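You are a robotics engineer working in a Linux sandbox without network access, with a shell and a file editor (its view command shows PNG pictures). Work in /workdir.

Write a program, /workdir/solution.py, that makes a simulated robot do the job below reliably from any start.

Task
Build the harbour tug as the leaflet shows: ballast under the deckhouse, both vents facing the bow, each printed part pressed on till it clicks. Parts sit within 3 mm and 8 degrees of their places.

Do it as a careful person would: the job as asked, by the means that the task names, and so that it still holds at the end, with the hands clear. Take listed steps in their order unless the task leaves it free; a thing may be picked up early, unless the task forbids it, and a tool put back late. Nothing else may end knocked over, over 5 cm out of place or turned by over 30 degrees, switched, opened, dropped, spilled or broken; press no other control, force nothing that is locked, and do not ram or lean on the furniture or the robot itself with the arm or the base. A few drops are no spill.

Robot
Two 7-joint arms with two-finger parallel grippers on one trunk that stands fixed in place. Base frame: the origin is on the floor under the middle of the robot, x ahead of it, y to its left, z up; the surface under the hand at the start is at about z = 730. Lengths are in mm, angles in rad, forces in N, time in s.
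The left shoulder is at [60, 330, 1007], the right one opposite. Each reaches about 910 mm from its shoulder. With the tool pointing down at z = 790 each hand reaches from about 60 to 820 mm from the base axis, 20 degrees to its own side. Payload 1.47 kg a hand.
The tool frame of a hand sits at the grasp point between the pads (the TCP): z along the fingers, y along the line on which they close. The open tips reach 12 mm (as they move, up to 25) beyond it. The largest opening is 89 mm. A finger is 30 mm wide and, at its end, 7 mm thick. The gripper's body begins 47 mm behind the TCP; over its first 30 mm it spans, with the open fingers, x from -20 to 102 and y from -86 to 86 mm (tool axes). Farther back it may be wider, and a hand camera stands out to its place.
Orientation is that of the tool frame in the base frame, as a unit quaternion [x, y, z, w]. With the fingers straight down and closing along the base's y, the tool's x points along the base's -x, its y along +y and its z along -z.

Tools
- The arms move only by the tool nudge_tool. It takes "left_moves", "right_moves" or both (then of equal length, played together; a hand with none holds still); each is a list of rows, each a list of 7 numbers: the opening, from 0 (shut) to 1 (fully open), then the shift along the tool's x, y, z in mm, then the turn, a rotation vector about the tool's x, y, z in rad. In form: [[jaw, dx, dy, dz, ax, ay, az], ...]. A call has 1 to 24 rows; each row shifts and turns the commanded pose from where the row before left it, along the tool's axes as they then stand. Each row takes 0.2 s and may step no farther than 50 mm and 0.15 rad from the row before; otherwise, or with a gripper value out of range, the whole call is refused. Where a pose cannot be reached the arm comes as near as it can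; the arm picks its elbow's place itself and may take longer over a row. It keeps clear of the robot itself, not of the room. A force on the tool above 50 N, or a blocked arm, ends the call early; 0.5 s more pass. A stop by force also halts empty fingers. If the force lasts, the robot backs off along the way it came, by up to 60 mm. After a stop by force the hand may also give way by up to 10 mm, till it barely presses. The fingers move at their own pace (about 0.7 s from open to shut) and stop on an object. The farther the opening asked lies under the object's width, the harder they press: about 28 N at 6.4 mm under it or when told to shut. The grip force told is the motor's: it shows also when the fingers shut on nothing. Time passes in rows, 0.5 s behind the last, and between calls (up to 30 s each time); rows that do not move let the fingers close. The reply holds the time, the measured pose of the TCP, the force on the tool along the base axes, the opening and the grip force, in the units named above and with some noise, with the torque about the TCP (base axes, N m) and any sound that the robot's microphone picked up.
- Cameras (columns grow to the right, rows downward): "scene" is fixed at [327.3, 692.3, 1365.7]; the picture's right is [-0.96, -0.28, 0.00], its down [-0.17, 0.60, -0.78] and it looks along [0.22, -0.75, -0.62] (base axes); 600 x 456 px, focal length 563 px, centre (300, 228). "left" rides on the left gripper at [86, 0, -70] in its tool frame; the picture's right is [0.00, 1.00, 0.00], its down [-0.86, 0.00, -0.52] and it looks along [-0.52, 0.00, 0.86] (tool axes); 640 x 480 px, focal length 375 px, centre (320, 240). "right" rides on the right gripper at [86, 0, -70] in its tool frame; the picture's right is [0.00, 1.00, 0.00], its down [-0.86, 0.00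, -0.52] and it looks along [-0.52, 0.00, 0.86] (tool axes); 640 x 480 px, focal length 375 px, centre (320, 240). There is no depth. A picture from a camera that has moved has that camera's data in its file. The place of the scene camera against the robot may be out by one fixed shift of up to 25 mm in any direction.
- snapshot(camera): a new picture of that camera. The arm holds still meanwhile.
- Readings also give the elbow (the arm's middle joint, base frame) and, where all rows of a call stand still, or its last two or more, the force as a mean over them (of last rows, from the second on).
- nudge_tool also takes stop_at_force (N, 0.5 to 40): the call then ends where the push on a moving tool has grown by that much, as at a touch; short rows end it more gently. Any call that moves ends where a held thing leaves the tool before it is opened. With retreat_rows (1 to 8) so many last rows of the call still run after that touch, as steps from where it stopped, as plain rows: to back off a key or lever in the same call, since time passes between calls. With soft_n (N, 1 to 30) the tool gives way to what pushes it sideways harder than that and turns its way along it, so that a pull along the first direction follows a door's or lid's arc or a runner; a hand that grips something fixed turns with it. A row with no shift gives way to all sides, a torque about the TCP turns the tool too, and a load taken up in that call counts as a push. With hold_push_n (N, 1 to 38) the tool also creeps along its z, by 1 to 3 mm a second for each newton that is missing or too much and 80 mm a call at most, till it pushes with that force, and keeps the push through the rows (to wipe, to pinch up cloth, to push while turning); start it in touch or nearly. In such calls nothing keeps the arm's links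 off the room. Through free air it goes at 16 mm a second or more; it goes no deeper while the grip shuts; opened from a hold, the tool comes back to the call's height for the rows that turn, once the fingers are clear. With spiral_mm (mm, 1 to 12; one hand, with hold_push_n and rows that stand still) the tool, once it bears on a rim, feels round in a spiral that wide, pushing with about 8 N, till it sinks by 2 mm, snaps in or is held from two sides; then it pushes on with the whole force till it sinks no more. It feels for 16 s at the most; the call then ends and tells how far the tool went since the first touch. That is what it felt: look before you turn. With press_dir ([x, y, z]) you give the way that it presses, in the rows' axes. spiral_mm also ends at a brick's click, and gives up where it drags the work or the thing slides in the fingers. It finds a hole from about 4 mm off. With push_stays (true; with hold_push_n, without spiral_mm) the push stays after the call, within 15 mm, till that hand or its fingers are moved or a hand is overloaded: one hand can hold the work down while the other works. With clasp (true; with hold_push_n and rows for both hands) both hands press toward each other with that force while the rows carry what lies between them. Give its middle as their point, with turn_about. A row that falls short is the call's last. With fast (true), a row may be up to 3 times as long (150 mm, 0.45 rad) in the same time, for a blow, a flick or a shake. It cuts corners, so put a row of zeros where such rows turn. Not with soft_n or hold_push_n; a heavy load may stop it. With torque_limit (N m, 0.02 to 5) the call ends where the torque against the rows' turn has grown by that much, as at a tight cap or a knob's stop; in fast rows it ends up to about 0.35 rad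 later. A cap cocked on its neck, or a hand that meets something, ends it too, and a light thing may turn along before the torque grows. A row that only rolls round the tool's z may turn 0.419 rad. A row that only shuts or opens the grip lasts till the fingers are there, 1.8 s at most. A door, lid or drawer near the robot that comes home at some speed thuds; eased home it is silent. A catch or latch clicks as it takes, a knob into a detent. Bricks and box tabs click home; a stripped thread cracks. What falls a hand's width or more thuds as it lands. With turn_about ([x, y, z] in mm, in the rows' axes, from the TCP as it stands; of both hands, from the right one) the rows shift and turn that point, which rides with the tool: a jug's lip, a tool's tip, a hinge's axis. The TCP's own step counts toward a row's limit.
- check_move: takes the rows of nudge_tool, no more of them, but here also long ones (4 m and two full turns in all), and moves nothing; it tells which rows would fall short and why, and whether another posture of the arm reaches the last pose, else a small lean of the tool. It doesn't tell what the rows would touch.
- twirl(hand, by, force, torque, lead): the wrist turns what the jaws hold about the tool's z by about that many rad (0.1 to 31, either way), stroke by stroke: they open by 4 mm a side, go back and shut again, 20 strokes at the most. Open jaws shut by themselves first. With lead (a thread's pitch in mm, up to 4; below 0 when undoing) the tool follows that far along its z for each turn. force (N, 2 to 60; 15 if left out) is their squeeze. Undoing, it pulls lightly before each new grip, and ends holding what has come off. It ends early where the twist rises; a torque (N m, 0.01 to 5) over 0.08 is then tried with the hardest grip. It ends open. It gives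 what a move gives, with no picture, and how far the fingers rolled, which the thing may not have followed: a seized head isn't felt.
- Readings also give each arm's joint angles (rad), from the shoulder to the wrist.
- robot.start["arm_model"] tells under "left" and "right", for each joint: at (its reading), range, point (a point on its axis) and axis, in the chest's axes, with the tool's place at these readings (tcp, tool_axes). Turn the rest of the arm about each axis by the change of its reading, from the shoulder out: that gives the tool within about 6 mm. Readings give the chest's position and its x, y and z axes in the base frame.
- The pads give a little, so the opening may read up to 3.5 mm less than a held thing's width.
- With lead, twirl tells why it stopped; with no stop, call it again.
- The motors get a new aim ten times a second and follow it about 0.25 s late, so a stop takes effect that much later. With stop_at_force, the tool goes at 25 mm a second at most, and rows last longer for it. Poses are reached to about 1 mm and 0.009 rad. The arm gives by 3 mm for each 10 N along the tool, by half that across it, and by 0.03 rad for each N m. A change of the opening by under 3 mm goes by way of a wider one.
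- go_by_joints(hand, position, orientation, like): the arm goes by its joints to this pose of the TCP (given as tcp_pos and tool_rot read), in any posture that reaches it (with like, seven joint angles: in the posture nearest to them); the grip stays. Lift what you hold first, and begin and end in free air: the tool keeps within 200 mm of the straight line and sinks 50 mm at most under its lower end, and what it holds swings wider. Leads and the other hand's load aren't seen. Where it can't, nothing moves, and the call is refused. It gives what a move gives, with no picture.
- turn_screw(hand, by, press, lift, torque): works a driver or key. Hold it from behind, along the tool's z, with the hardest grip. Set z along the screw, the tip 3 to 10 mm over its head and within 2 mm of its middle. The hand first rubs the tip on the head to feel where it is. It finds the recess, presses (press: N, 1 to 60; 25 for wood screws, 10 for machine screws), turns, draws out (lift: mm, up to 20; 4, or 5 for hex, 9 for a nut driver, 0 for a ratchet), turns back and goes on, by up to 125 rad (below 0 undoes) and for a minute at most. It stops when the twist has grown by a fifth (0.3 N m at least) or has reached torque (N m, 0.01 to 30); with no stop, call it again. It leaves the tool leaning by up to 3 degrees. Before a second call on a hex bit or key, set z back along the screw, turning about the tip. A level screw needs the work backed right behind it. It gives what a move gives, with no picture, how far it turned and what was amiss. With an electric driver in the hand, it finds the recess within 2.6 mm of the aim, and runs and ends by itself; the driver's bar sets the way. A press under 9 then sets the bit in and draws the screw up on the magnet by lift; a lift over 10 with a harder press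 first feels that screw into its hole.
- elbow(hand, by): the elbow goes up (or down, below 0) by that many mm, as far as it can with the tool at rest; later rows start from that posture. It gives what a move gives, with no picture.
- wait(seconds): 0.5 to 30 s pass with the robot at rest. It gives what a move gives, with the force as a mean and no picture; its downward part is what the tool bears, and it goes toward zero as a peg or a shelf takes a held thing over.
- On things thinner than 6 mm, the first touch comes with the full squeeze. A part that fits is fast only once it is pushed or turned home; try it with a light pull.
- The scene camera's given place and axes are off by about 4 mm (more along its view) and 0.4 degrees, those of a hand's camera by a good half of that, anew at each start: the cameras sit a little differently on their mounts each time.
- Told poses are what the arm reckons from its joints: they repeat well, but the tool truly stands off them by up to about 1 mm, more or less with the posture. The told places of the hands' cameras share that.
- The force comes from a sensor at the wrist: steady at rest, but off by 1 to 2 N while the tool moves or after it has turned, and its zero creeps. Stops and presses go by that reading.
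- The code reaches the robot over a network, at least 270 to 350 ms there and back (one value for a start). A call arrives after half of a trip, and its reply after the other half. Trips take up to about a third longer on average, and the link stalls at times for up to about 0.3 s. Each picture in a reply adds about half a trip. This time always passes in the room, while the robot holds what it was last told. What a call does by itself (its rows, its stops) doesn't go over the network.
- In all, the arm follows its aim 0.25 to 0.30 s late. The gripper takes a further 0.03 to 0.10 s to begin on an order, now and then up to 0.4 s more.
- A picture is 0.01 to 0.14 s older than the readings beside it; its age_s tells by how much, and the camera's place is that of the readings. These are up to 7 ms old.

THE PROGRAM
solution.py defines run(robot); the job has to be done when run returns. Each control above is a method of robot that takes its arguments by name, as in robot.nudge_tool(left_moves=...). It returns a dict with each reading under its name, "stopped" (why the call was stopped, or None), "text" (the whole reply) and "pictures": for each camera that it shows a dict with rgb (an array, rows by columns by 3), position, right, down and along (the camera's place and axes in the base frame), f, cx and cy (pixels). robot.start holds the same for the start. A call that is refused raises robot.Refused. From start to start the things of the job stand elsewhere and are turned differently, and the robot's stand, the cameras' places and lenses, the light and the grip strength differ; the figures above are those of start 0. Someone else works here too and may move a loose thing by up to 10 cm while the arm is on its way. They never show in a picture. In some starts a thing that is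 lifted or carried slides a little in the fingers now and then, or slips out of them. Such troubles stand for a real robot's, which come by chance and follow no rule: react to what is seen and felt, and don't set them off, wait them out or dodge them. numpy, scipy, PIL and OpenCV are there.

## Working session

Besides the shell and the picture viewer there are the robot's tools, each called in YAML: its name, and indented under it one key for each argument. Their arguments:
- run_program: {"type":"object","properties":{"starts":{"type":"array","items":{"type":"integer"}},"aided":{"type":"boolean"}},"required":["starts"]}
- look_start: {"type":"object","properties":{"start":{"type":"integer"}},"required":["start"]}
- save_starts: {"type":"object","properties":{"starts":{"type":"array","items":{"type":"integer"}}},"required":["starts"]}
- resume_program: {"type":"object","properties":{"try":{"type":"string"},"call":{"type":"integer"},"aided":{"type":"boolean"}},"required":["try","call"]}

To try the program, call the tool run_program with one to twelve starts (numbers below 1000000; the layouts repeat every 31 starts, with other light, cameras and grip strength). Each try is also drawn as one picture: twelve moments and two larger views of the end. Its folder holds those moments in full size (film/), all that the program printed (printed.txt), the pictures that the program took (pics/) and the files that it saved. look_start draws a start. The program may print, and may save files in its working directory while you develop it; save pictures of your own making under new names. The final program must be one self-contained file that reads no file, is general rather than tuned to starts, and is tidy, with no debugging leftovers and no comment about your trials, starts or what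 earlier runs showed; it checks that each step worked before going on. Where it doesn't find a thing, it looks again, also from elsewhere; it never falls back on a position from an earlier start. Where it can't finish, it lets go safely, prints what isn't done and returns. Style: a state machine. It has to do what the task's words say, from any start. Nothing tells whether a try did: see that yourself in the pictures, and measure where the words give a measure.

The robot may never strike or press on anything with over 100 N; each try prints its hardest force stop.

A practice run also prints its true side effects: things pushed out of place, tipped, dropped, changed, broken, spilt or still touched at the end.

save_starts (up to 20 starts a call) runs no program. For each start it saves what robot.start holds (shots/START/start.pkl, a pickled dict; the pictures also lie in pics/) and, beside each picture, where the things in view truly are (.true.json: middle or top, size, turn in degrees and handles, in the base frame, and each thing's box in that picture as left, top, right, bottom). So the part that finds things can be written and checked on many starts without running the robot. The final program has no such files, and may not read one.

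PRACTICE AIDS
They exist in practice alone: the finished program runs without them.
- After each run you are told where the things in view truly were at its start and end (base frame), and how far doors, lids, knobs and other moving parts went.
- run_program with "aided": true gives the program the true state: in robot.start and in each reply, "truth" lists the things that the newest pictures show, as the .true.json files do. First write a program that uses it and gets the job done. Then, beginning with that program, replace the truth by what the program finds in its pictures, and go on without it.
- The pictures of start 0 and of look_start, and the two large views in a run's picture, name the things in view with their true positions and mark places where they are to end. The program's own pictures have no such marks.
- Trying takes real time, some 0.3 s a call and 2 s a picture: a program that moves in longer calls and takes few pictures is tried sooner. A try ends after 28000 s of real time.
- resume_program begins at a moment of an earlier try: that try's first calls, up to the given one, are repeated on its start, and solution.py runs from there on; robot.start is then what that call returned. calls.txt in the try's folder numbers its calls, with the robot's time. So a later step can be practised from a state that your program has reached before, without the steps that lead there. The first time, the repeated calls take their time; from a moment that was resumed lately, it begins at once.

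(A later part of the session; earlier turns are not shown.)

```bash
cd /workdir; echo == 160; sed -n 1,24p runs/030_start160/log.txt | cut -c1-150; grep -n -B1 "short" runs/030_start160/log.txt | cut -c1-170 | head -40; echo == 158; cat runs/030_start158/log.txt | cut -c1-170 | sed -n 16,100p
```

```text
== 160
SURVEY ballast t=0 call=0 pic=0 cpu=1 {}
      find hull ([687.0, 132.0, 730.0], [0.0, 0.0, 10.0]) 0.47/2384 7s
      find leaflet ([891.0, -35.0, 733.0], [-0.0, 0.0, 10.0]) 0.46/186 2s
      find deckhouse ([850.0, 451.0, 730.0], [0.0, -0.0, 10.0]) 0.74/471 3s
      find ballast ([573.0, 295.0, 729.0], [-0.0, 0.0, 10.0]) 0.61/174 2s
      find roof ([551.0, -89.0, 730.0], [-0.0, -0.0, 10.0]) 0.70/259 2s
      find raft ([673.0, 507.0, 730.0], [-0.0, -0.0, 10.0]) 0.44/200 11s
      find wheelhouse ([525.0, 141.0, 730.0], [-0.0, -0.0, 10.0]) 0.65/234 4s
      find winch ([799.0, 138.0, 730.0], [0.0, 0.0, 10.0]) 0.66/168 3s
      find windlass ([556.0, 48.0, 729.0], [0.0, 0.0, 10.0]) 0.68/133 2s
      find bollard ([677.0, 421.0, 730.0], [-0.0, -0.0, 10.0]) 0.70/185 3s
      find funnel ([610.0, -117.0, 730.0], [0.0, -0.0, 10.0]) 0.47/184 1s
      find funnel ([586.0, 249.0, 729.0], [0.0, -0.0, 10.0]) 0.38/179 2s
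      find vent ([707.0, -141.0, 730.0], [-0.0, 0.0, 10.0]) 0.57/154 2s
      find vent ([499.0, 28.0, 729.0], [-0.0, -0.0, 10.0]) 0.58/114 2s
      find mast ([762.0, 580.0, 730.0], [-0.0, -0.0, 10.0]) 0.13/62 2s
CHOOSE ballast t=50 call=21 pic=8 cpu=54 {}
SEARCH ballast t=50 call=21 pic=8 cpu=54 {}
      find mast ([264.0, -251.0, 730.0], [-0.0, -0.0, 10.0]) 0.05/73 4s
      find mast ([495.0, -10.0, 739.0], [7.0, 7.0, -1.0]) 0.18/60 3s
      find mast ([297.0, -95.0, 730.0], [0.0, 0.0, 10.0]) 0.11/61 14s
      find mast ([650.0, -121.0, 730.0], [-0.0, 0.0, 10.0]) 0.07/69 3s
      find mast ([661.0, 237.0, 730.0], [0.0, 0.0, 10.0]) 0.00/14 3s
      find mast ([613.0, 556.0, 739.0], [7.0, 7.0, -1.0]) 0.17/54 4s
82-      move left 30.0 mounts cost 3.3 at [796.7 136.1 769. ] tilt 24 grasp [-3.1  0.  39. ] [ 0.4 -0.  -0.9]
83:       short [-32.5 -26.6 -33.9 -39.4 -33.   77.3] [2.81, -1.36, -1.6, 1.04, -1.34, 1.43, 0.73]
84-      refit winch [-1.2 -2.8  0.   0.   0.   0.1] 0.43/165
85:       short [  0.   -6.3 -20.1  -8.3  -6.8  15.9] [3.06, -1.53, -1.54, 0.8, -1.9, 1.54, 1.41]
--
88-      move left 30.0 mounts cost 7.1 at [797.4 132.4 773.3] tilt 36 grasp [-4.2  0.  43.3] [ 0.6 -0.  -0.8]
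89:       short [-4.6 -1.5 13.5  0.   0.   0. ] [3.07, -1.48, -1.53, 0.79, -1.88, 1.58, 1.39]
90:       short [-12.   -7.7   5.7 -10.  -26.2  14.6] [3.06, -1.48, -1.54, 0.81, -1.89, 1.58, 1.41]
91-      refit winch [ 0.  -0.3  0.   0.   0.   0.6] 0.42/190
92:       short [ 21.4  -8.6 -36.1  -8.7 -22.4  11.8] [3.06, -1.52, -1.49, 0.84, -1.99, 1.61, 1.46]
--
95-      move left 23.8 [400.    0.  729.6] cost 7.5 at [796.2 138.9 760.3] tilt 12 grasp [ 0.   5.4 30.3] [-0.  -0.2 -1. ]
96:       short [  -4.     7.6   -0.4   42.3   18.1 -136.4] [3.06, -1.45, -1.57, 0.84, -1.89, 1.59, 1.46]
--
201-      move left 20 mounts cost 1.2 at [552.6  51.9 764.9] tilt 0 grasp [ 4.1  0.  34.9] [-0.  0. -1.]
202:       short [-2.6  6.5 -0.5  0.   0.1 -2.6] [3.06, -1.4, -1.59, 0.93, -1.42, 1.66, -0.66]
--
205-      move left 20 mounts cost 0.0 at [682.4  37.8 853.4] tilt 0 grasp [ 4.1  0.  34.9] [-0.  0. -1.]
206:       short [-1.7  5.1 -0.6 -0.   0.3 -1.7] [3.07, -1.4, -1.59, 0.91, -1.42, 1.66, -0.68]
--
212-      hull [ 1.6 -0.4 -0.3  0.3 -0.5  0.5] 0.64/172 True
213:       short [-5.4  2.7 -0.1  0.7  2.1 -1.1] [3.05, -1.4, -1.59, 0.94, -1.42, 1.65, -0.68]
214:       short [ -5.4   1.9 -23.6   0.7   2.1  -1.1] [3.05, -1.4, -1.59, 0.93, -1.42, 1.64, -0.68]
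--
217-      move left 20 mounts cost 0.0 at [686.9  39.  848.9] tilt 1 grasp [ 3.9 -0.2 34.8] [ 0.  0. -1.]
218:       short [ 15.9  -2.2   0.5   1.6   1.8 276.3] [3.05, -1.38, -1.6, 0.94, -1.4, 1.65, -0.31]
--
221-      move left 20 mounts cost 0.0 at [686.2  41.9 856.2] tilt 1 grasp [ 3.9 -0.2 34.8] [ 0.  0. -1.]
222:       short [ 13.7  -2.   -0.9   0.1   1.  212.7] [3.05, -1.42, -1.53, 0.93, -1.47, 1.68, 0.33]
--
225-      move left 20 mounts cost 0.0 at [686.4  39.7 857.6] tilt 1 grasp [ 3.9 -0.2 34.8] [ 0.  0. -1.]
226:       short [ 12.9  -0.5   0.2  -0.8   0.7 152.3] [3.06, -1.4, -1.56, 0.92, -1.44, 1.66, 0.93]
--
229-      move left 20 mounts cost 0.0 at [688.   39.  857.2] tilt 1 grasp [ 3.9 -0.2 34.8] [ 0.  0. -1.]
230:       short [  -6.     0.6   -0.    -1.4    2.5 -140.2] [3.06, -1.37, -1.63, 0.91, -1.37, 1.64, 0.7]
--
233-      move left 20 mounts cost 0.0 at [688.2  40.  857.3] tilt 1 grasp [ 3.9 -0.2 34.8] [ 0.  0. -1.]
234:       short [ 13.   -0.3   0.1  -0.7   0.6 145.3] [3.06, -1.42, -1.53, 0.92, -1.48, 1.68, 1.0]
--
237-      move left 20 mounts cost 0.0 at [688.2  39.1 857. ] tilt 1 grasp [ 3.9 -0.2 34.8] [ 0.  0. -1.]
== 158
      find mast ([784.0, -50.0, 730.0], [-0.0, 0.0, 10.0]) 0.44/120 3s
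CHOOSE ballast t=50 call=20 pic=8 cpu=64 {}
APPROACH ballast t=50 call=20 pic=8 cpu=65 {}
      move right 24 mounts cost 1.1 at [500.1  67.7 763.5] tilt 0 grasp [ 0.   0.  33.5] [ 0.  0. -1.]
      refit bollard [-0.7 -0.2  0.   0.   0.  -1.4] 0.27/103
      refit ballast [ 1.7 -2.2  0.   0.   0.   0.6] 0.57/122
      refit ballast [-1.1  0.   0.   0.   0.   0.6] 0.69/163
GRASP ballast t=97 call=26 pic=10 cpu=66 {}
      refit ballast [-0.5  0.   0.   0.   0.  -0.2] 0.73/181
CARRY ballast t=102 call=30 pic=11 cpu=66 {}
      move right 24 mounts cost 1.1 at [502.4  67.8 762.9] tilt 0 grasp [ 0.7 -0.  32.9] [-0.  0. -1.]
ALIGN ballast t=107 call=32 pic=11 cpu=67 {}
      hold [-0.3 -0.  -0.   0.2  0.2 -1.3] ['0.63', '0.65'] True 23.9
      hull [ 0.6 -0.1 -0.9  0.   0.   0. ] 0.74/122 True
      hold [0.1 0.  0.5 0.2 0.6 1.2] ['0.66', '0.71'] True 23.9
      hull [-0.1  0.1 -0.2 -0.  -0.   0. ] 0.67/127 True
INSERT ballast t=111 call=36 pic=13 cpu=67 {}
      press [ 0.6 -0.6 -6.7] over floor -0.3 [ 0.3 -0.4  0.2]
      press [ 0.2  0.  -1.7] over floor 4.2 [-1.1 -0.4  5.7]
CHECK ballast t=125 call=48 pic=13 cpu=67 {}
      hull [-0.2 -0.   0.  -0.2  0.  -0. ] 0.78/174 True
      refit ballast [-2.2 -0.2  1.3  1.5  2.4 -0.7] 0.63/123
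CHOOSE ballast t=126 call=50 pic=14 cpu=68 {}
SEARCH ballast t=126 call=50 pic=14 cpu=68 {}
      find ballast ([652.0, -154.0, 793.0], [0.0, -1.0, -10.0]) 0.48/48 4s
      find ballast ([653.0, -153.0, 793.0], [1.0, 0.0, -10.0]) 0.62/176 12s
CHOOSE ballast t=154 call=61 pic=18 cpu=85 {}
CLICK ballast t=154 call=61 pic=18 cpu=85 {}
      press [ 0.4  0.  -4.3] over floor 6.5 [-2.7 -0.5  7.3]
CHECK ballast t=187 call=75 pic=18 cpu=85 {}
      hull [-0.3 -1.7  0.1  0.1  0.1  0. ] 0.43/222 False
      refit ballast [-1.7  0.2 -0.5 -1.5  2.4 -1.4] 0.56/85
CHOOSE deckhouse t=188 call=77 pic=19 cpu=86 {}
APPROACH deckhouse t=188 call=77 pic=19 cpu=87 {}
      move right 52 mounts cost 0.5 at [ 453.4 -104.6  755.7] tilt 0 grasp [ 0.   0.  25.7] [ 0.  0. -1.]
      refit funnel [-0.7 -0.3  0.   0.   0.   0. ] 0.52/123
      refit deckhouse [0.6 0.8 0.  0.  0.  0.3] 0.70/433
      refit deckhouse [-0.3  0.   0.   0.   0.   0. ] 0.65/582
GRASP deckhouse t=198 call=82 pic=21 cpu=90 {}
      refit deckhouse [0.  0.3 0.  0.  0.  0.1] 0.53/599
CARRY deckhouse t=207 call=86 pic=22 cpu=91 {}
      move right 52 mounts cost 0.5 at [ 454.  -105.5  756. ] tilt 0 grasp [-0.4  0.  26. ] [ 0.  0. -1.]
CHOOSE deckhouse t=211 call=88 pic=22 cpu=91 {}
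SEARCH deckhouse t=211 call=88 pic=22 cpu=91 {}
       ['heard: thud'] [-0.1  0.4 -0.2]
      find deckhouse ([786.0, 67.0, 752.0], [0.0, 10.0, 0.0]) 0.22/43 12s
      find deckhouse ([864.0, 345.0, 721.0], [0.0, 0.0, 10.0]) 0.29/381 171s
CHOOSE deckhouse t=254 call=101 pic=26 cpu=276 {}
APPROACH deckhouse t=254 call=101 pic=26 cpu=283 {}
      move left 52 [440.    0.  729.6] cost 9.7 at [856.7 345.1 758.1] tilt 24 grasp [ 6.9  0.  28.4] [-0.4  0.  -0.9]
      refit deckhouse [0. 0. 0. 0. 0. 0.] 0.05/301
      find deckhouse None 0.00/0 0s
CHOOSE deckhouse t=288 call=103 pic=27 cpu=285 {}
SEARCH deckhouse t=288 call=103 pic=27 cpu=285 {}
      find deckhouse None 0.00/0 0s
      find deckhouse ([684.0, 161.0, 782.0], [-10.0, -0.0, -0.0]) 0.26/65 41s
CHOOSE deckhouse t=304 call=112 pic=31 cpu=327 {}
APPROACH deckhouse t=304 call=112 pic=31 cpu=343 {}
      move left 52 [425.1  -8.6 784.9] cost 14.8 at [678.9 170.4 794.6] tilt 16 grasp [ -7.9   0.  -10.6] [1.  0.  0.3]
      refit winch [0. 0. 0. 0. 0. 0.] 0.00/0
      refit vent [-0.2 -0.5  0.   0.   0.   0.2] 0.59/79
      refit deckhouse [0. 0. 0. 0. 0. 0.] 0.13/117
      find deckhouse ([881.0, -264.0, 730.0], [0.0, -0.0, 10.0]) 0.36/31 2s
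CHOOSE deckhouse t=341 call=114 pic=32 cpu=346 {}
SEARCH deckhouse t=341 call=114 pic=32 cpu=346 {}
      find deckhouse ([527.0, -156.0, 751.0], [-0.0, -10.0, -0.0]) 0.21/182 17s
      find deckhouse ([471.0, 150.0, 787.0], [7.0, -7.0, 0.0]) 0.21/30 113s
      find deckhouse ([699.0, 144.0, 788.0], [-10.0, -0.0, -0.0]) 0.16/292 13s
      find deckhouse ([880.0, 284.0, 773.0], [-6.0, 5.0, 6.0]) 0.31/286 164s
CHOOSE deckhouse t=462 call=135 pic=40 cpu=655 {}
CHOOSE deckhouse t=462 call=135 pic=40 cpu=656 {}
SEARCH deckhouse t=462 call=135 pic=40 cpu=656 {}
      find deckhouse None 0.00/0 1s
      find deckhouse None 0.00/0 3s
      find deckhouse ([731.0, 140.0, 730.0], [0.0, 0.0, 10.0]) 0.11/287 5s
      find deckhouse ([710.0, 116.0, 789.0], [10.0, 0.0, -0.0]) 0.18/278 11s
      find deckhouse ([894.0, 280.0, 784.0], [-6.0, 6.0, 6.0]) 0.33/316 162s
CHOOSE deckhouse t=544 call=153 pic=49 cpu=840 {}
APPROACH deckhouse t=544 call=153 pic=49 cpu=847 {}
      move left 24 [440.    0.  729.6] cost 13.7 at [856.  329.1 805.9] tilt 36 grasp [32.  12.3 55.9] [ 0.  -0.6 -0.8]
      refit deckhouse [0. 0. 0. 0. 0. 0.] 0.01/433
      find deckhouse ([739.0, -515.0, 729.0], [0.0, -0.0, 10.0]) 0.28/127 2s
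CHOOSE deckhouse t=581 call=156 pic=50 cpu=851 {}
FINISH deckhouse t=581 call=156 pic=50 cpu=851 {}
Not mounted: deckhouse, winch, raft, bollard, windlass, funnel, funnel, vent, vent, wheelhouse, roof, mast
```

```bash
cd /workdir; ls; wc -l src/*.py dev/log.py; ls runs | tail -12; cat src/e_kinematics.py src/f_arm.py
```

```text
dev
pics
runs
shots
solution.py
src
src_old
src_v1
src_v2
start0
  173 src/a_geometry.py
  208 src/b_models.py
  157 src/c_edges.py
  198 src/d_fit.py
   71 src/e_kinematics.py
   90 src/f_arm.py
  211 src/g_planning.py
  109 src/h_bench.py
  440 src/i_builder.py
   86 dev/log.py
 1743 total
025_start6
025_start8
026_start8
027_start8
028_start8
029_start8
030_start158
030_start160
030_start167
030_start180
030_start182
030_start184
# ----------------------------------------------------------------------------
# Arm kinematics
# ----------------------------------------------------------------------------

class Kinematics:
    """Forward and inverse kinematics of one arm, for many poses at once."""

    EASE = np.array([1.0, 1.0, 0.1, 1.0, 0.7, 1.0, 1.0])     # keeps the elbow up
    LIMITS = np.array([(-2.6, 2.6), (-1.5, 1.8), (-1.5, 1.5), (0.6, 2.85), (-2.2, 2.2), (-1.3, 2.6), (-2.85, 2.85)])

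    def __init__(self, start, side):
        model = start["arm_model"][side]
        chest = pose(start["chest position"], np.array(start["chest axes"]).T)
        self.rest = np.array(model["at"])
        self.points = apply(chest, model["point"])
        self.axes = unit(np.array(model["axis"]) @ chest[:3, :3].T)
        self.tool = chest @ pose(model["tcp"], np.array(model["tool_axes"]).T)
        self.shoulder = self.points[0]

    def forward(self, joints):
        """Tool poses, and the joints' points and axes."""
        count = len(joints)
        R, t = np.tile(np.eye(3), (count, 1, 1)), np.zeros((count, 3))
        points, axes = [], []
        for point, axis, turn in zip(self.points, self.axes, (joints - self.rest).T):
            points.append(R @ point + t)
            axes.append(R @ axis)
            R = R @ Rotation.from_rotvec(turn[:, None] * axis).as_matrix()
            t = points[-1] - R @ point
        T = np.tile(np.eye(4), (count, 1, 1))
        T[:, :3, :3], T[:, :3, 3] = R, t
        return T @ self.tool, np.stack(points, 1), np.stack(axes, 1)

    def solve(self, goals, guess=None):
        """Joint angles for the tool poses, and whether each is reached well inside the limits."""
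        goals = np.asarray(goals)
        if guess is None:
            joints = np.tile([0.0, 0.4, 0.0, 1.7, 0.0, 1.1, 0.0], (len(goals), 1))
            away = goals[:, :3, 3] - self.shoulder
            joints[:, 0] = np.arctan2(away[:, 1], away[:, 0]) * self.axes[0, 2]
            T, _, axes = self.forward(joints)
            have, want = T[:, :3, 1], goals[:, :3, 1]
            joints[:, 6] = np.arctan2(np.sum(np.cross(have, want) * axes[:, 6], 1), np.sum(have * want, 1))
        else:
            joints = np.array(np.broadcast_to(guess, (len(goals), 7)))
        for _ in range(25):
            T, points, axes = self.forward(joints)
            turn = Rotation.from_matrix(goals[:, :3, :3] @ T[:, :3, :3].transpose(0, 2, 1)).as_rotvec()
            miss = np.c_[(goals[:, :3, 3] - T[:, :3, 3]) / 300, turn]
            if np.abs(miss).max() < 1e-3:
                break
            J = np.concatenate([np.cross(axes, T[:, None, :3, 3] - points) / 300, axes], 2)
            eased = J * self.EASE[:, None]
            step = (eased @ np.linalg.solve(J.transpose(0, 2, 1) @ eased + 3e-4 * np.eye(6), miss[..., None]))[..., 0]
            joints += step * np.minimum(1, 0.4 / (np.abs(step).max(1, keepdims=True) + 1e-9))
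            joints[:, :6] = np.clip(joints[:, :6], *self.LIMITS[:6].T)
        if guess is None:
            joints[:, 6] = (joints[:, 6] + np.pi) % (2 * np.pi) - np.pi
        return joints, (np.abs(miss).max(1) < 3e-3) & (np.abs(joints[:, 6]) < self.LIMITS[6, 1])

    def strain(self, goals):
        """How hard each tool pose is on the arm; infinite where it is out of reach."""
        strains = np.full(len(goals), np.inf)
        near = np.linalg.norm(goals[:, :3, 3] - 200 * goals[:, :3, 2] - self.shoulder, axis=1) < 760
        if near.any():
            joints, reached = self.solve(goals[near])
            room = np.minimum(joints - self.LIMITS[:, 0], self.LIMITS[:, 1] - joints)
            strains[near] = np.where(reached, 2 * np.maximum(0.35 - room, 0).sum(1), np.inf)
        return strains


# ----------------------------------------------------------------------------
# One arm with its gripper and camera
# ----------------------------------------------------------------------------

def down(yaw, at, pitch=0.0):
    """A tool pose with the fingers down; at yaw 0 the camera is on the robot's side."""
    return pose(at, (0, 0, yaw)) @ np.diag([-1.0, 1, -1, 1]) @ pose(turn=(0, pitch, 0))


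def between(A, B, share):
    turn = pose(turn=share * turn_of(A[:3, :3].T @ B[:3, :3]))
    return shifted(A @ turn, share * (B[:3, 3] - A[:3, 3]))


class Arm:
    def __init__(self, robot, side, sounds):
        self.robot, self.side, self.sounds = robot, side, sounds
        self.kinematics = Kinematics(robot.start, side)
        outward = 1 if side == "left" else -1
        self.parking = down(np.pi + outward, (230, 600 * outward, 1020))
        self.opening = FULL_GAP
        self.lead = np.zeros(3)         # how far a press has left the arm's aim beyond the tool
        self.cast, self.mount_error = np.ones(3), np.eye(4)
        self.read(robot.start)

    def read(self, reply):
        def own(name):
            return np.array(reply[f"{self.side}_{name}"], float)
        self.tool = pose(own("tcp_pos"), Rotation.from_quat(own("tool_rot")).as_matrix())
        self.joints, self.force, self.gap = own("joint angles"), own("wrist_force"), float(own("finger_gap"))
        return self.listen(reply)

    def listen(self, reply):
        """Count the snaps of joints that close and the pops of joints that let go."""
        for line in re.findall(r"^heard:.*", reply["text"], re.MULTILINE):
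            self.sounds.update(re.findall(r"snap|pop", line))
        return reply

    def nudge(self, rows, **options):
        """Play the rows; False if they were stopped."""
        for first in range(0, len(rows), 24):
            moves = [[self.opening / FULL_GAP, *map(float, row)] for row in rows[first:first + 24]]
            if self.read(self.robot.nudge_tool(**{f"{self.side}_moves": moves}, **options))["stopped"]:
                return False
        return True

    def follow(self, *path, step=45.0, **options):
        """Go in straight lines through the poses; False if stopped, or left short of the last."""
        rows, here = [], shifted(self.tool, self.lead)
        self.lead = np.zeros(3)
        for goal in path:
            count = max(1, int(np.ceil(max(distance(here, goal) / step, angle(here, goal) / 0.14))))
            stops = [between(here, goal, k / count) for k in range(count + 1)]
            moves = [inverse(A) @ B for A, B in zip(stops, stops[1:])]
            rows += [np.r_[M[:3, 3], turn_of(M)] for M in moves]
            here = goal
        return self.nudge(rows, **options) and distance(self.tool, here) < 5 and angle(self.tool, here) < 0.06

    def press(self, floor, force, stride):
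        """Feel down in small steps, giving way sideways, till a click, that force or that height."""
        rest, clicks, push = self.force, self.sounds["snap"], np.zeros(3)
        for _ in range(30):
            to_go = self.tool[2, 3] - floor
            if self.sounds["snap"] > clicks or push[2] > force or to_go < 0.4:
                break
            shift = np.r_[0.1 * push[:2] * (np.abs(push[:2]) > 0.8), -min(stride, to_go)]
            aim = self.tool[:3, 3] + self.lead + shift
            if not self.nudge([np.r_[shift @ self.tool[:3, :3], 0, 0, 0]]):
                self.lead = np.zeros(3)
                break
            push, self.lead = self.force - rest, aim - self.tool[:3, 3]

    def set_gap(self, gap):
        self.opening = float(np.clip(gap, 0, FULL_GAP))
        self.nudge([np.zeros(6)] * 2)

    def shoot(self):
        return self.listen(self.robot.snapshot(camera=self.side))["pictures"][self.side]

    def calibrate(self, shots):
        """Learn the camera's tint and seat from pictures taken with the fingers as they stand."""
        self.cast = colour_cast([shot["rgb"] for shot in shots])
        self.mount_error = mount_error([Picture(shot, self.side, self.cast) for shot in shots[:3]], self.gap)

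    def develop(self, shot):
        picture = Picture(shot, self.side, self.cast, self.mount_error)
        picture.hand = [(Shape(finger_solids(self.gap)), picture.tool)]
        return picture
```

```bash
cd /workdir; cat src/i_builder.py
```

```text
# ----------------------------------------------------------------------------
# The state machine
# ----------------------------------------------------------------------------

class State(enum.Enum):
    SURVEY = enum.auto()        # look over the bench and find everything
    CHOOSE = enum.auto()        # decide on the next move
    SEARCH = enum.auto()        # look for a thing that is not where it was
    APPROACH = enum.auto()      # go over the part and look at it
    GRASP = enum.auto()
    CARRY = enum.auto()
    SET_DOWN = enum.auto()      # put the part on the bench, to take it anew
    ALIGN = enum.auto()         # measure the held part against its place
    INSERT = enum.auto()
    CLICK = enum.auto()         # press a part home with the shut fingertips
    CHECK = enum.auto()         # see that the part sits in its place
    RESEAT = enum.auto()        # close a joint that was heard to let go
    INSPECT = enum.auto()       # see that the whole tug is there
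    FINISH = enum.auto()        # let go, clear the hands and report
    END = enum.auto()


class Builder:
    """One method for each state; each gives the state that follows."""

    SURVEY_ROWS = {"right": (-90, -340), "left": (430, 170)}
    HIGH, LOW = 70, 14          # the margins over the terrain of an empty hand and of a carried part
    MOST_TRIES = 16             # moves and searches for one step

    def __init__(self, robot):
        self.sounds = collections.Counter()
        self.arms = [Arm(robot, side, self.sounds) for side in self.SURVEY_ROWS]
        self.arm = self.arms[-1]        # the one that works; the other is parked
        self.bench = Bench([arm.kinematics.shoulder for arm in self.arms])
        self.planner = Planner(self.arms)
        self.part = self.move = self.held = None
        self.taken = None               # the tool in the held part's frame as the fingers closed
        self.tries = collections.Counter()
        self.presses = 0                # fingertip presses since the part was last in the hand
        self.regrasp = False            # whether the held part must be set down before it is mounted
        self.unheard = 0                # joints that stayed silent when they were pressed again
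        self.inspected = False

    def run(self):
        state = State.SURVEY
        while state is not State.END:
            state = getattr(self, state.name.lower())()

    # -- helpers ---------------------------------------------------------------

    @property
    def step(self):
        return next((step for step in STEPS if step not in self.bench.mounted), None)

    @property
    def open_joints(self):
        printed = sum(step.printed for step in self.bench.mounted)
        return printed - (self.sounds["snap"] - self.sounds["pop"]) - self.unheard

    @property
    def goal(self):
        """The tool pose at which the held part is where it should go."""
        return (self.bench.hull.pose if self.move.mounts else np.eye(4)) @ self.move.to @ self.move.grasp

    def use(self, arm):
        if arm is not self.arm:
            self.travel(self.arm.parking, self.HIGH, FULL_GAP)
            self.arm = arm

    def bulk(self, opening):
        """Points on the hand, at its present opening and at that one, and on what it holds."""
        if self.held:
            load = apply(inverse(self.move.grasp), skin(self.held.kind.solids, 8))
            return np.vstack([*gripper_points(self.move.width, 0), load])
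        return np.vstack([points for gap in (self.arm.opening, opening) for points in gripper_points(gap, 0)])

    def travel(self, goal, margin, opening=None):
        """Rise, take the opening, and go to the goal or as low over it as the margin allows."""
        opening = self.arm.opening if opening is None else opening
        path = route(self.bench.terrain(self.held), self.arm, goal, self.bulk(opening), margin)
        if path[0, 2, 3] > self.arm.tool[2, 3] + 2:
            self.arm.follow(path[0], step=30)
        if self.held and not self.holding():
            return False
        self.arm.opening = opening
        return self.arm.follow(*path[1:])

    def rise(self, margin):
        terrain = self.bench.terrain(self.held)
        lift = terrain.lift(self.arm.tool[None], self.bulk(self.arm.opening), BERTH)[0] + margin
        if lift > 2:
            self.arm.follow(shifted(self.arm.tool, UP * lift), step=30)

    def holding(self):
        """Track the held part; if it has left the fingers, note that it is lost."""
        self.held.pose = self.arm.tool @ inverse(self.move.grasp)
        if self.arm.gap < self.move.width - 5:
            self.held.lost, self.held = True, None
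        return self.held is not None

    def release(self, slack):
        if self.holding():
            self.held.put(self.held.pose)
            self.held = None
            self.arm.set_gap(self.move.width + slack)

    def look(self):
        picture = self.arm.develop(self.arm.shoot())
        if self.held:
            self.holding()
        return picture

    def views(self, place, far, count):
        """Pictures of a place from so many sides, by one arm."""
        tools = [down(yaw, (0, 0, 0), pitch) for yaw in np.arange(12) * np.pi / 6 for pitch in (0.1, 0.5)]
        tools = np.array([shifted(T, place - apply(T @ CAMERA_MOUNT, (0, 0, far))) for T in tools])
        pictures, arm, extra = [], self.arm if self.held else None, 1.5 * tools[:, 2, 2] ** 2
        for _ in range(count):
            best = self.planner.best_of(self.bench.terrain(self.held), tools, FULL_GAP, 0, arm, extra)
            if best:
                arm, tool = best[0], tools[best[1]]
                self.use(arm)
                self.travel(tool, self.HIGH, None if self.held else FULL_GAP)
                pictures.append(self.look())
                extra = extra + 4 * np.maximum(tools[:, :3, 1] @ tool[:3, 1], 0)
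        return pictures

    def refit_hold(self, picture):
        """Measure how the part lies in the fingers now; False if it is not seen there, or has swung round."""
        shape, taken, shut = self.held.kind.shape, self.arm.tool @ inverse(self.taken), self.arm.tool[:3, 1]
        level = unit(np.cross(shut, UP))
        axes = np.c_[level, shut, np.cross(level, shut)]
        found = fit(shape, taken, [picture], (0.3, 0.3, 1.5, 0.01, 0.015, 0.01), axes)
        slid = search(shape, [shifted(taken, -5 * axes[:, 2])], [picture], (0, 0, 6.4, 0, 0.45, 0), 0.8, axes)[0]
        slid = fit(shape, slid, [picture], (0.3, 0.3, 5, 0.01, 0.2, 0.01), axes, expected=taken)
        found = slid if slid.score > found.score + 0.05 else found
        if found.score > LIKELY:
            self.held.pose = found.pose
            self.move.grasp = inverse(found.pose) @ self.arm.tool
        return found.score > FAINT and angle(self.held.pose, taken) < 0.1

    def retry(self, tool):
        """Back to the choice, with that tool pose out of favour."""
        self.planner.shunned.append(tool)
        return State.CHOOSE

    # -- finding ---------------------------------------------------------------

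    def survey(self):
        pictures = []
        for arm in self.arms:
            self.use(arm)
            one, other = self.SURVEY_ROWS[arm.side]
            shots = []
            for x, y in ((480, one), (700, one), (700, other), (480, other)):
                self.travel(down(np.pi, (x, y, 1027), 0.5), self.HIGH)
                shots.append(arm.shoot())
            arm.calibrate(shots)
            pictures += map(arm.develop, shots)
        self.bench.foreign = foreign_ground(pictures)
        for part in self.bench.parts:
            found = self.bench.find(part, pictures, tries=10)
            if found.score > LIKELY:
                part.put(found.pose)
        return State.CHOOSE

    def search(self):
        part = self.part
        places = [np.array([x, y, TABLE]) for x in (400, 590, 780) for y in range(-400, 600, 190)]
        if part.pose is not None:
            last = np.r_[part.middle[:2], min(part.middle[2], TABLE + 30)]
            places = [last, *sorted(places, key=lambda place: np.linalg.norm(place - last))]
            self.rise(self.HIGH)
        for place in places:
            found = self.bench.find(part, self.views(place, 340, 1), tries=3, lying=True)
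            if found.score > FAINT:
                place = apply(found.pose, part.kind.marked.middle)
            elif part.pose is None or place is not places[0]:
                continue
            pictures = self.views(place, 250 + part.kind.marked.radius, 3)
            found = self.bench.find(part, pictures, tries=3, lying=True, askew=True)
            if found.score > LIKELY:
                part.put(found.pose)
                break
        return State.CHOOSE

    def choose(self):
        bench, step = self.bench, self.step
        if step is None:
            return State.FINISH if self.inspected else State.INSPECT
        self.tries[step] += 1
        if self.tries[step] > self.MOST_TRIES:
            return State.FINISH
        self.part = next((part for part in bench.parts if part.lost and self.tries[step, part] < 4), None)
        if self.part:
            self.tries[step, self.part] += 1
            return State.SEARCH
        if bench.hull.lost:
            return State.FINISH
        if self.held:
            return State.CARRY if self.plan_onward(None if self.regrasp else step) else State.FINISH
        moves = []
        parts = [part for part in bench.parts if part.kind is step.kind and not part.lost]
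        for self.part in parts:
            aside, height, turn = bench.offset(self.part, step)
            if aside < 2.5 and height < step.peg and turn < 0.2 and self.presses < 2:
                return State.CLICK
            moves.append((self.planner.next_move(bench.terrain(self.part), self.part, bench.hull.pose, step), self.part))
        moves = [(move, part) for move, part in moves if move]
        if not moves:
            for part in parts:          # it may be other than it seemed
                part.lost = True
            return State.CHOOSE if parts else State.FINISH
        self.move, self.part = min(moves, key=lambda entry: entry[0].cost)
        return State.APPROACH

    def plan_onward(self, step):
        move = self.planner.onward_move(self.bench.terrain(self.held), self.move, self.held, self.bench.hull.pose, step)
        self.move, self.part = move or self.move, self.held
        return move is not None

    # -- taking a part ---------------------------------------------------------

    def see_part(self, picture, between_fingers=False):
        """Refit the part; False if it is gone, or lies so that the planned grasp no longer serves."""
        part, before = self.part, self.part.pose
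        if self.bench.refit(part, [picture], not between_fingers).score < (FAINT if between_fingers else LIKELY):
            found = self.bench.find(part, [picture], tries=3)
            part.lost = True
            if found.score > SURE:
                part.put(found.pose)
            return False
        tips, _ = gripper_points(self.move.width, PICK_SLACK)
        grasp = (part.pose @ self.move.grasp)[None]
        return angle(before, part.pose) < 0.3 and self.bench.terrain(part).lift(grasp, tips, 0)[0] < 0

    def approach(self):
        part, move, bench = self.part, self.move, self.bench
        self.use(move.arm)
        self.travel(part.pose @ move.grasp, self.HIGH, move.width + PICK_SLACK)
        picture = self.look()
        for other in bench.parts:
            if other.kind.grips and other is not part and not other.lost and distance(other.pose, part.pose) < 110:
                if picture.inside(picture.project(other.middle), 40):
                    found = bench.refit(other, [picture])
                    other.lost = found.score < FAINT and found.seen > 20
        if not self.see_part(picture):
            return State.CHOOSE
        grasp = part.pose @ move.grasp
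        lift = bench.terrain().lift(grasp[None], gripper_points(move.width, PICK_SLACK)[0], 9)[0]
        if not self.arm.follow(shifted(grasp, UP * (lift + 8)), step=30):
            return self.retry(grasp)
        return State.GRASP if self.see_part(self.look()) else State.CHOOSE

    def grasp(self):
        part, move, arm = self.part, self.move, self.arm
        grasp = part.pose @ move.grasp
        arm.follow(shifted(grasp, UP * (arm.tool - grasp)[2, 3]))
        arm.follow(grasp, step=8, stop_at_force=5)
        if not self.see_part(self.look(), between_fingers=True):
            return State.CHOOSE
        grasp = part.pose @ move.grasp
        if np.linalg.norm((grasp - arm.tool)[:2, 3]) > PICK_SLACK / 2:
            return State.CHOOSE
        if distance(grasp, arm.tool) > 1.2:
            arm.follow(grasp, step=3, stop_at_force=6)
        if distance(grasp, arm.tool) > 2.5:
            return self.retry(grasp)
        arm.set_gap(0)
        if abs(arm.gap - move.width) > 3:
            arm.set_gap(move.width + PICK_SLACK)
            return self.retry(grasp)
        miss = inverse(grasp) @ arm.tool        # the pads take out all of it but for a shift and a turn along them
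        self.taken = move.grasp = move.grasp @ pose(miss[:3, 3] * (1, 0, 1), turn_of(miss) * (0, 1, 0))
        self.held, self.presses, self.regrasp = part, 0, not move.mounts
        return State.CARRY

    def carry(self):
        arrived = self.travel(self.goal, self.LOW + 10 * self.move.mounts)
        if not (self.held and self.holding()):
            return State.CHOOSE
        if not arrived:
            return self.retry(self.goal)
        return State.ALIGN if self.move.mounts else State.SET_DOWN

    def set_down(self):
        picture = self.look()
        if self.held:
            self.refit_hold(picture)
            self.arm.follow(shifted(self.goal, UP * 6), step=15)
            self.arm.press(self.goal[2, 3] - 6, force=2, stride=1.5)
            self.release(PICK_SLACK)
        return State.CHOOSE

    # -- mounting it -----------------------------------------------------------

    def align(self):
        for reach, height in ((9, self.step.peg + 13), (0, self.step.peg + 6)):
            picture = self.look()
            if not self.held:
                return State.CHOOSE
            self.regrasp = not self.refit_hold(picture)
            self.bench.hull.lost = not self.bench.refit_hull(picture, reach)
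            tips, _ = gripper_points(self.move.width, 0)
            self.regrasp |= self.bench.terrain(self.held).lift(self.goal[None], tips, 0)[0] > 1
            if self.regrasp or self.bench.hull.lost:
                return State.CHOOSE
            over = shifted(self.goal, UP * (self.arm.tool - self.goal)[2, 3])
            if distance(over, self.arm.tool) > 2 or angle(over, self.arm.tool) > 0.05:
                self.arm.follow(over)
            if not self.arm.follow(shifted(self.goal, UP * height), step=15):
                self.holding()
                return self.retry(self.goal)
        return State.INSERT

    def insert(self):
        arm, step, goal = self.arm, self.step, self.goal
        clicks = self.sounds["snap"]
        arm.follow(shifted(between(arm.tool, goal, 0.6), UP * (step.peg + 2 - 0.4 * (arm.tool - goal)[2, 3])))
        arm.press(goal[2, 3] + 2.2, force=6, stride=1.4)
        if self.holding() and (arm.tool - goal)[2, 3] > 3.8 and self.sounds["snap"] == clicks:
            arm.nudge([np.zeros(6)] * 2, hold_push_n=8, spiral_mm=4, press_dir=(-arm.tool[2, :3]).tolist())
        if not (self.held and self.holding()):
            return State.CHOOSE
        if self.sounds["snap"] == clicks:
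            if (arm.tool - goal)[2, 3] > 3.8:
                self.regrasp = True
                return self.retry(goal)
            if not step.stacked:
                arm.press(goal[2, 3] - 4, force=10 if step.printed else 4, stride=1.0)
        self.release(RELEASE_SLACK)
        return State.CLICK if step.printed and self.sounds["snap"] == clicks else State.CHECK

    def click(self):
        self.presses += 1
        self.tap(self.step, force=7)
        return State.CHECK

    def check(self):
        part, step, bench = self.part, self.step, self.bench
        self.rise(30)
        picture = self.look()
        part.pose = bench.seat(step)
        bench.refit_hull(picture, 3)
        part.pose = bench.seat(step)
        found = bench.refit(part, [picture], any_turn=True)
        aside, height, turn = bench.offset(part, step)
        seen = found.score > LIKELY and aside < 2 and height < 2 and turn < 0.12
        heard = step.printed and self.open_joints < 0 and turn < 0.5
        if not (seen or heard):
            part.lost = True
            return State.CHOOSE
        bench.parts.remove(part)
        bench.mounted.append(step)
        self.presses = 0
        return State.RESEAT if self.open_joints > 0 else State.CHOOSE

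    def reseat(self):
        last = self.bench.mounted[-1]
        deckhouse, *others = [step for step in STEPS if step.printed and step in self.bench.mounted]
        others.sort(key=lambda step: distance(step.place, last.place))
        for force, step in itertools.product((2.5, 6), [deckhouse] * last.stacked + others + [deckhouse]):
            if self.open_joints > 0:
                if step is deckhouse:
                    self.bear_down(step)
                else:
                    self.tap(step, force)
        self.unheard += self.open_joints
        return State.CHOOSE

    def tap(self, step, force):
        """Press on the top of a step's part with the shut fingertips, at its middle if that is free."""
        bench, seat = self.bench, self.bench.seat(step)
        ways = list(itertools.product(np.arange(24) * np.pi / 12, np.linspace(-0.6, 0.6, 7), (0, -25, 25)))
        tools = np.array([down(yaw, seat[:3, 3], pitch) @ pose((aside, 0, -fingertip(0))) for yaw, pitch, aside in ways])
        tools[:, 2, 3] += Terrain([(step.kind.shape, seat)], bench.foreign).lift(tools, gripper_points(0, 0)[0], 2)
        poor = np.abs(ways)[:, 2] / 5 + 2 * np.abs(tools[:, :3, 0] @ seat[:3, 0]) * (not step.stacked)
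        extra = [poor + 3 * (arm is not self.arm) + [0.3 * angle(T, arm.tool) for T in tools] for arm in self.arms]
        best = self.planner.best_of(bench.terrain(self.part, step), pose(UP) @ tools, 0, 0, extra=extra)
        if best:
            touch = tools[best[1]]
            self.use(best[0])
            self.travel(touch, 12, opening=0)
            self.arm.set_gap(0)
            if self.arm.follow(shifted(touch, UP * 5), step=10):
                self.arm.press(touch[2, 3] - 5, force, stride=0.7)

    def bear_down(self, step):
        """Take a mounted part by its sides and press it down, as its top is not free."""
        kind, bench = step.kind, self.bench
        grasps, widths, poor = grasps_on(kind)
        (costs,), (turns,) = self.planner.grasp_costs(bench.terrain(step), kind, [bench.seat(step)], PICK_SLACK)
        side, best = np.unravel_index((costs + poor).argmin(), costs.shape)
        if np.isinf(costs[side, best]):
            return
        grasp = kind.turns[turns[side, best]] @ grasps[best]
        self.use(self.arms[side])
        self.travel(bench.seat(step) @ grasp, 20, widths[best] + PICK_SLACK)
        if bench.refit_hull(self.look(), 3):
            goal = bench.seat(step) @ grasp
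            self.arm.follow(shifted(goal, UP * (self.arm.tool - goal)[2, 3]))
            if self.arm.follow(goal, step=8, stop_at_force=5):
                joints = self.open_joints
                self.arm.set_gap(widths[best] - 4)
                if self.open_joints >= joints:
                    self.arm.press(goal[2, 3] - 4, force=8, stride=0.8)
                self.arm.set_gap(widths[best] + PICK_SLACK)

    # -- ending ----------------------------------------------------------------

    def inspect(self):
        bench = self.bench
        self.inspected = True
        pictures = self.views(apply(bench.hull.pose, UP * DECK), 340, 2)
        for step in [step for step in bench.mounted if step.printed]:
            found = judge(step.kind.shape, bench.seat(step), pictures, bench.things(step))
            if found.score < FAINT and found.seen > 20:
                bench.mounted.remove(step)
                bench.parts.append(Part(step.kind, bench.seat(step)))
        return State.CHOOSE

    def finish(self):
        if self.held and self.plan_onward(None):
            self.travel(self.goal, self.LOW)
        if self.held:
            self.arm.follow(pose((*self.arm.tool[:2, 3], TABLE), self.arm.tool[:3, :3]), step=8, stop_at_force=4)
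            self.release(PICK_SLACK)
        self.travel(self.arm.parking, self.HIGH, FULL_GAP)
        undone = [step.kind.name for step in STEPS if step not in self.bench.mounted]
        if undone:
            print("Not mounted:", ", ".join(undone))
        if self.unheard + self.open_joints > 0:
            print("Joints not heard to click:", self.unheard + self.open_joints)
        elif not undone:
            print("The tug is built.")
        return State.END


def run(robot):
    Builder(robot).run()
```

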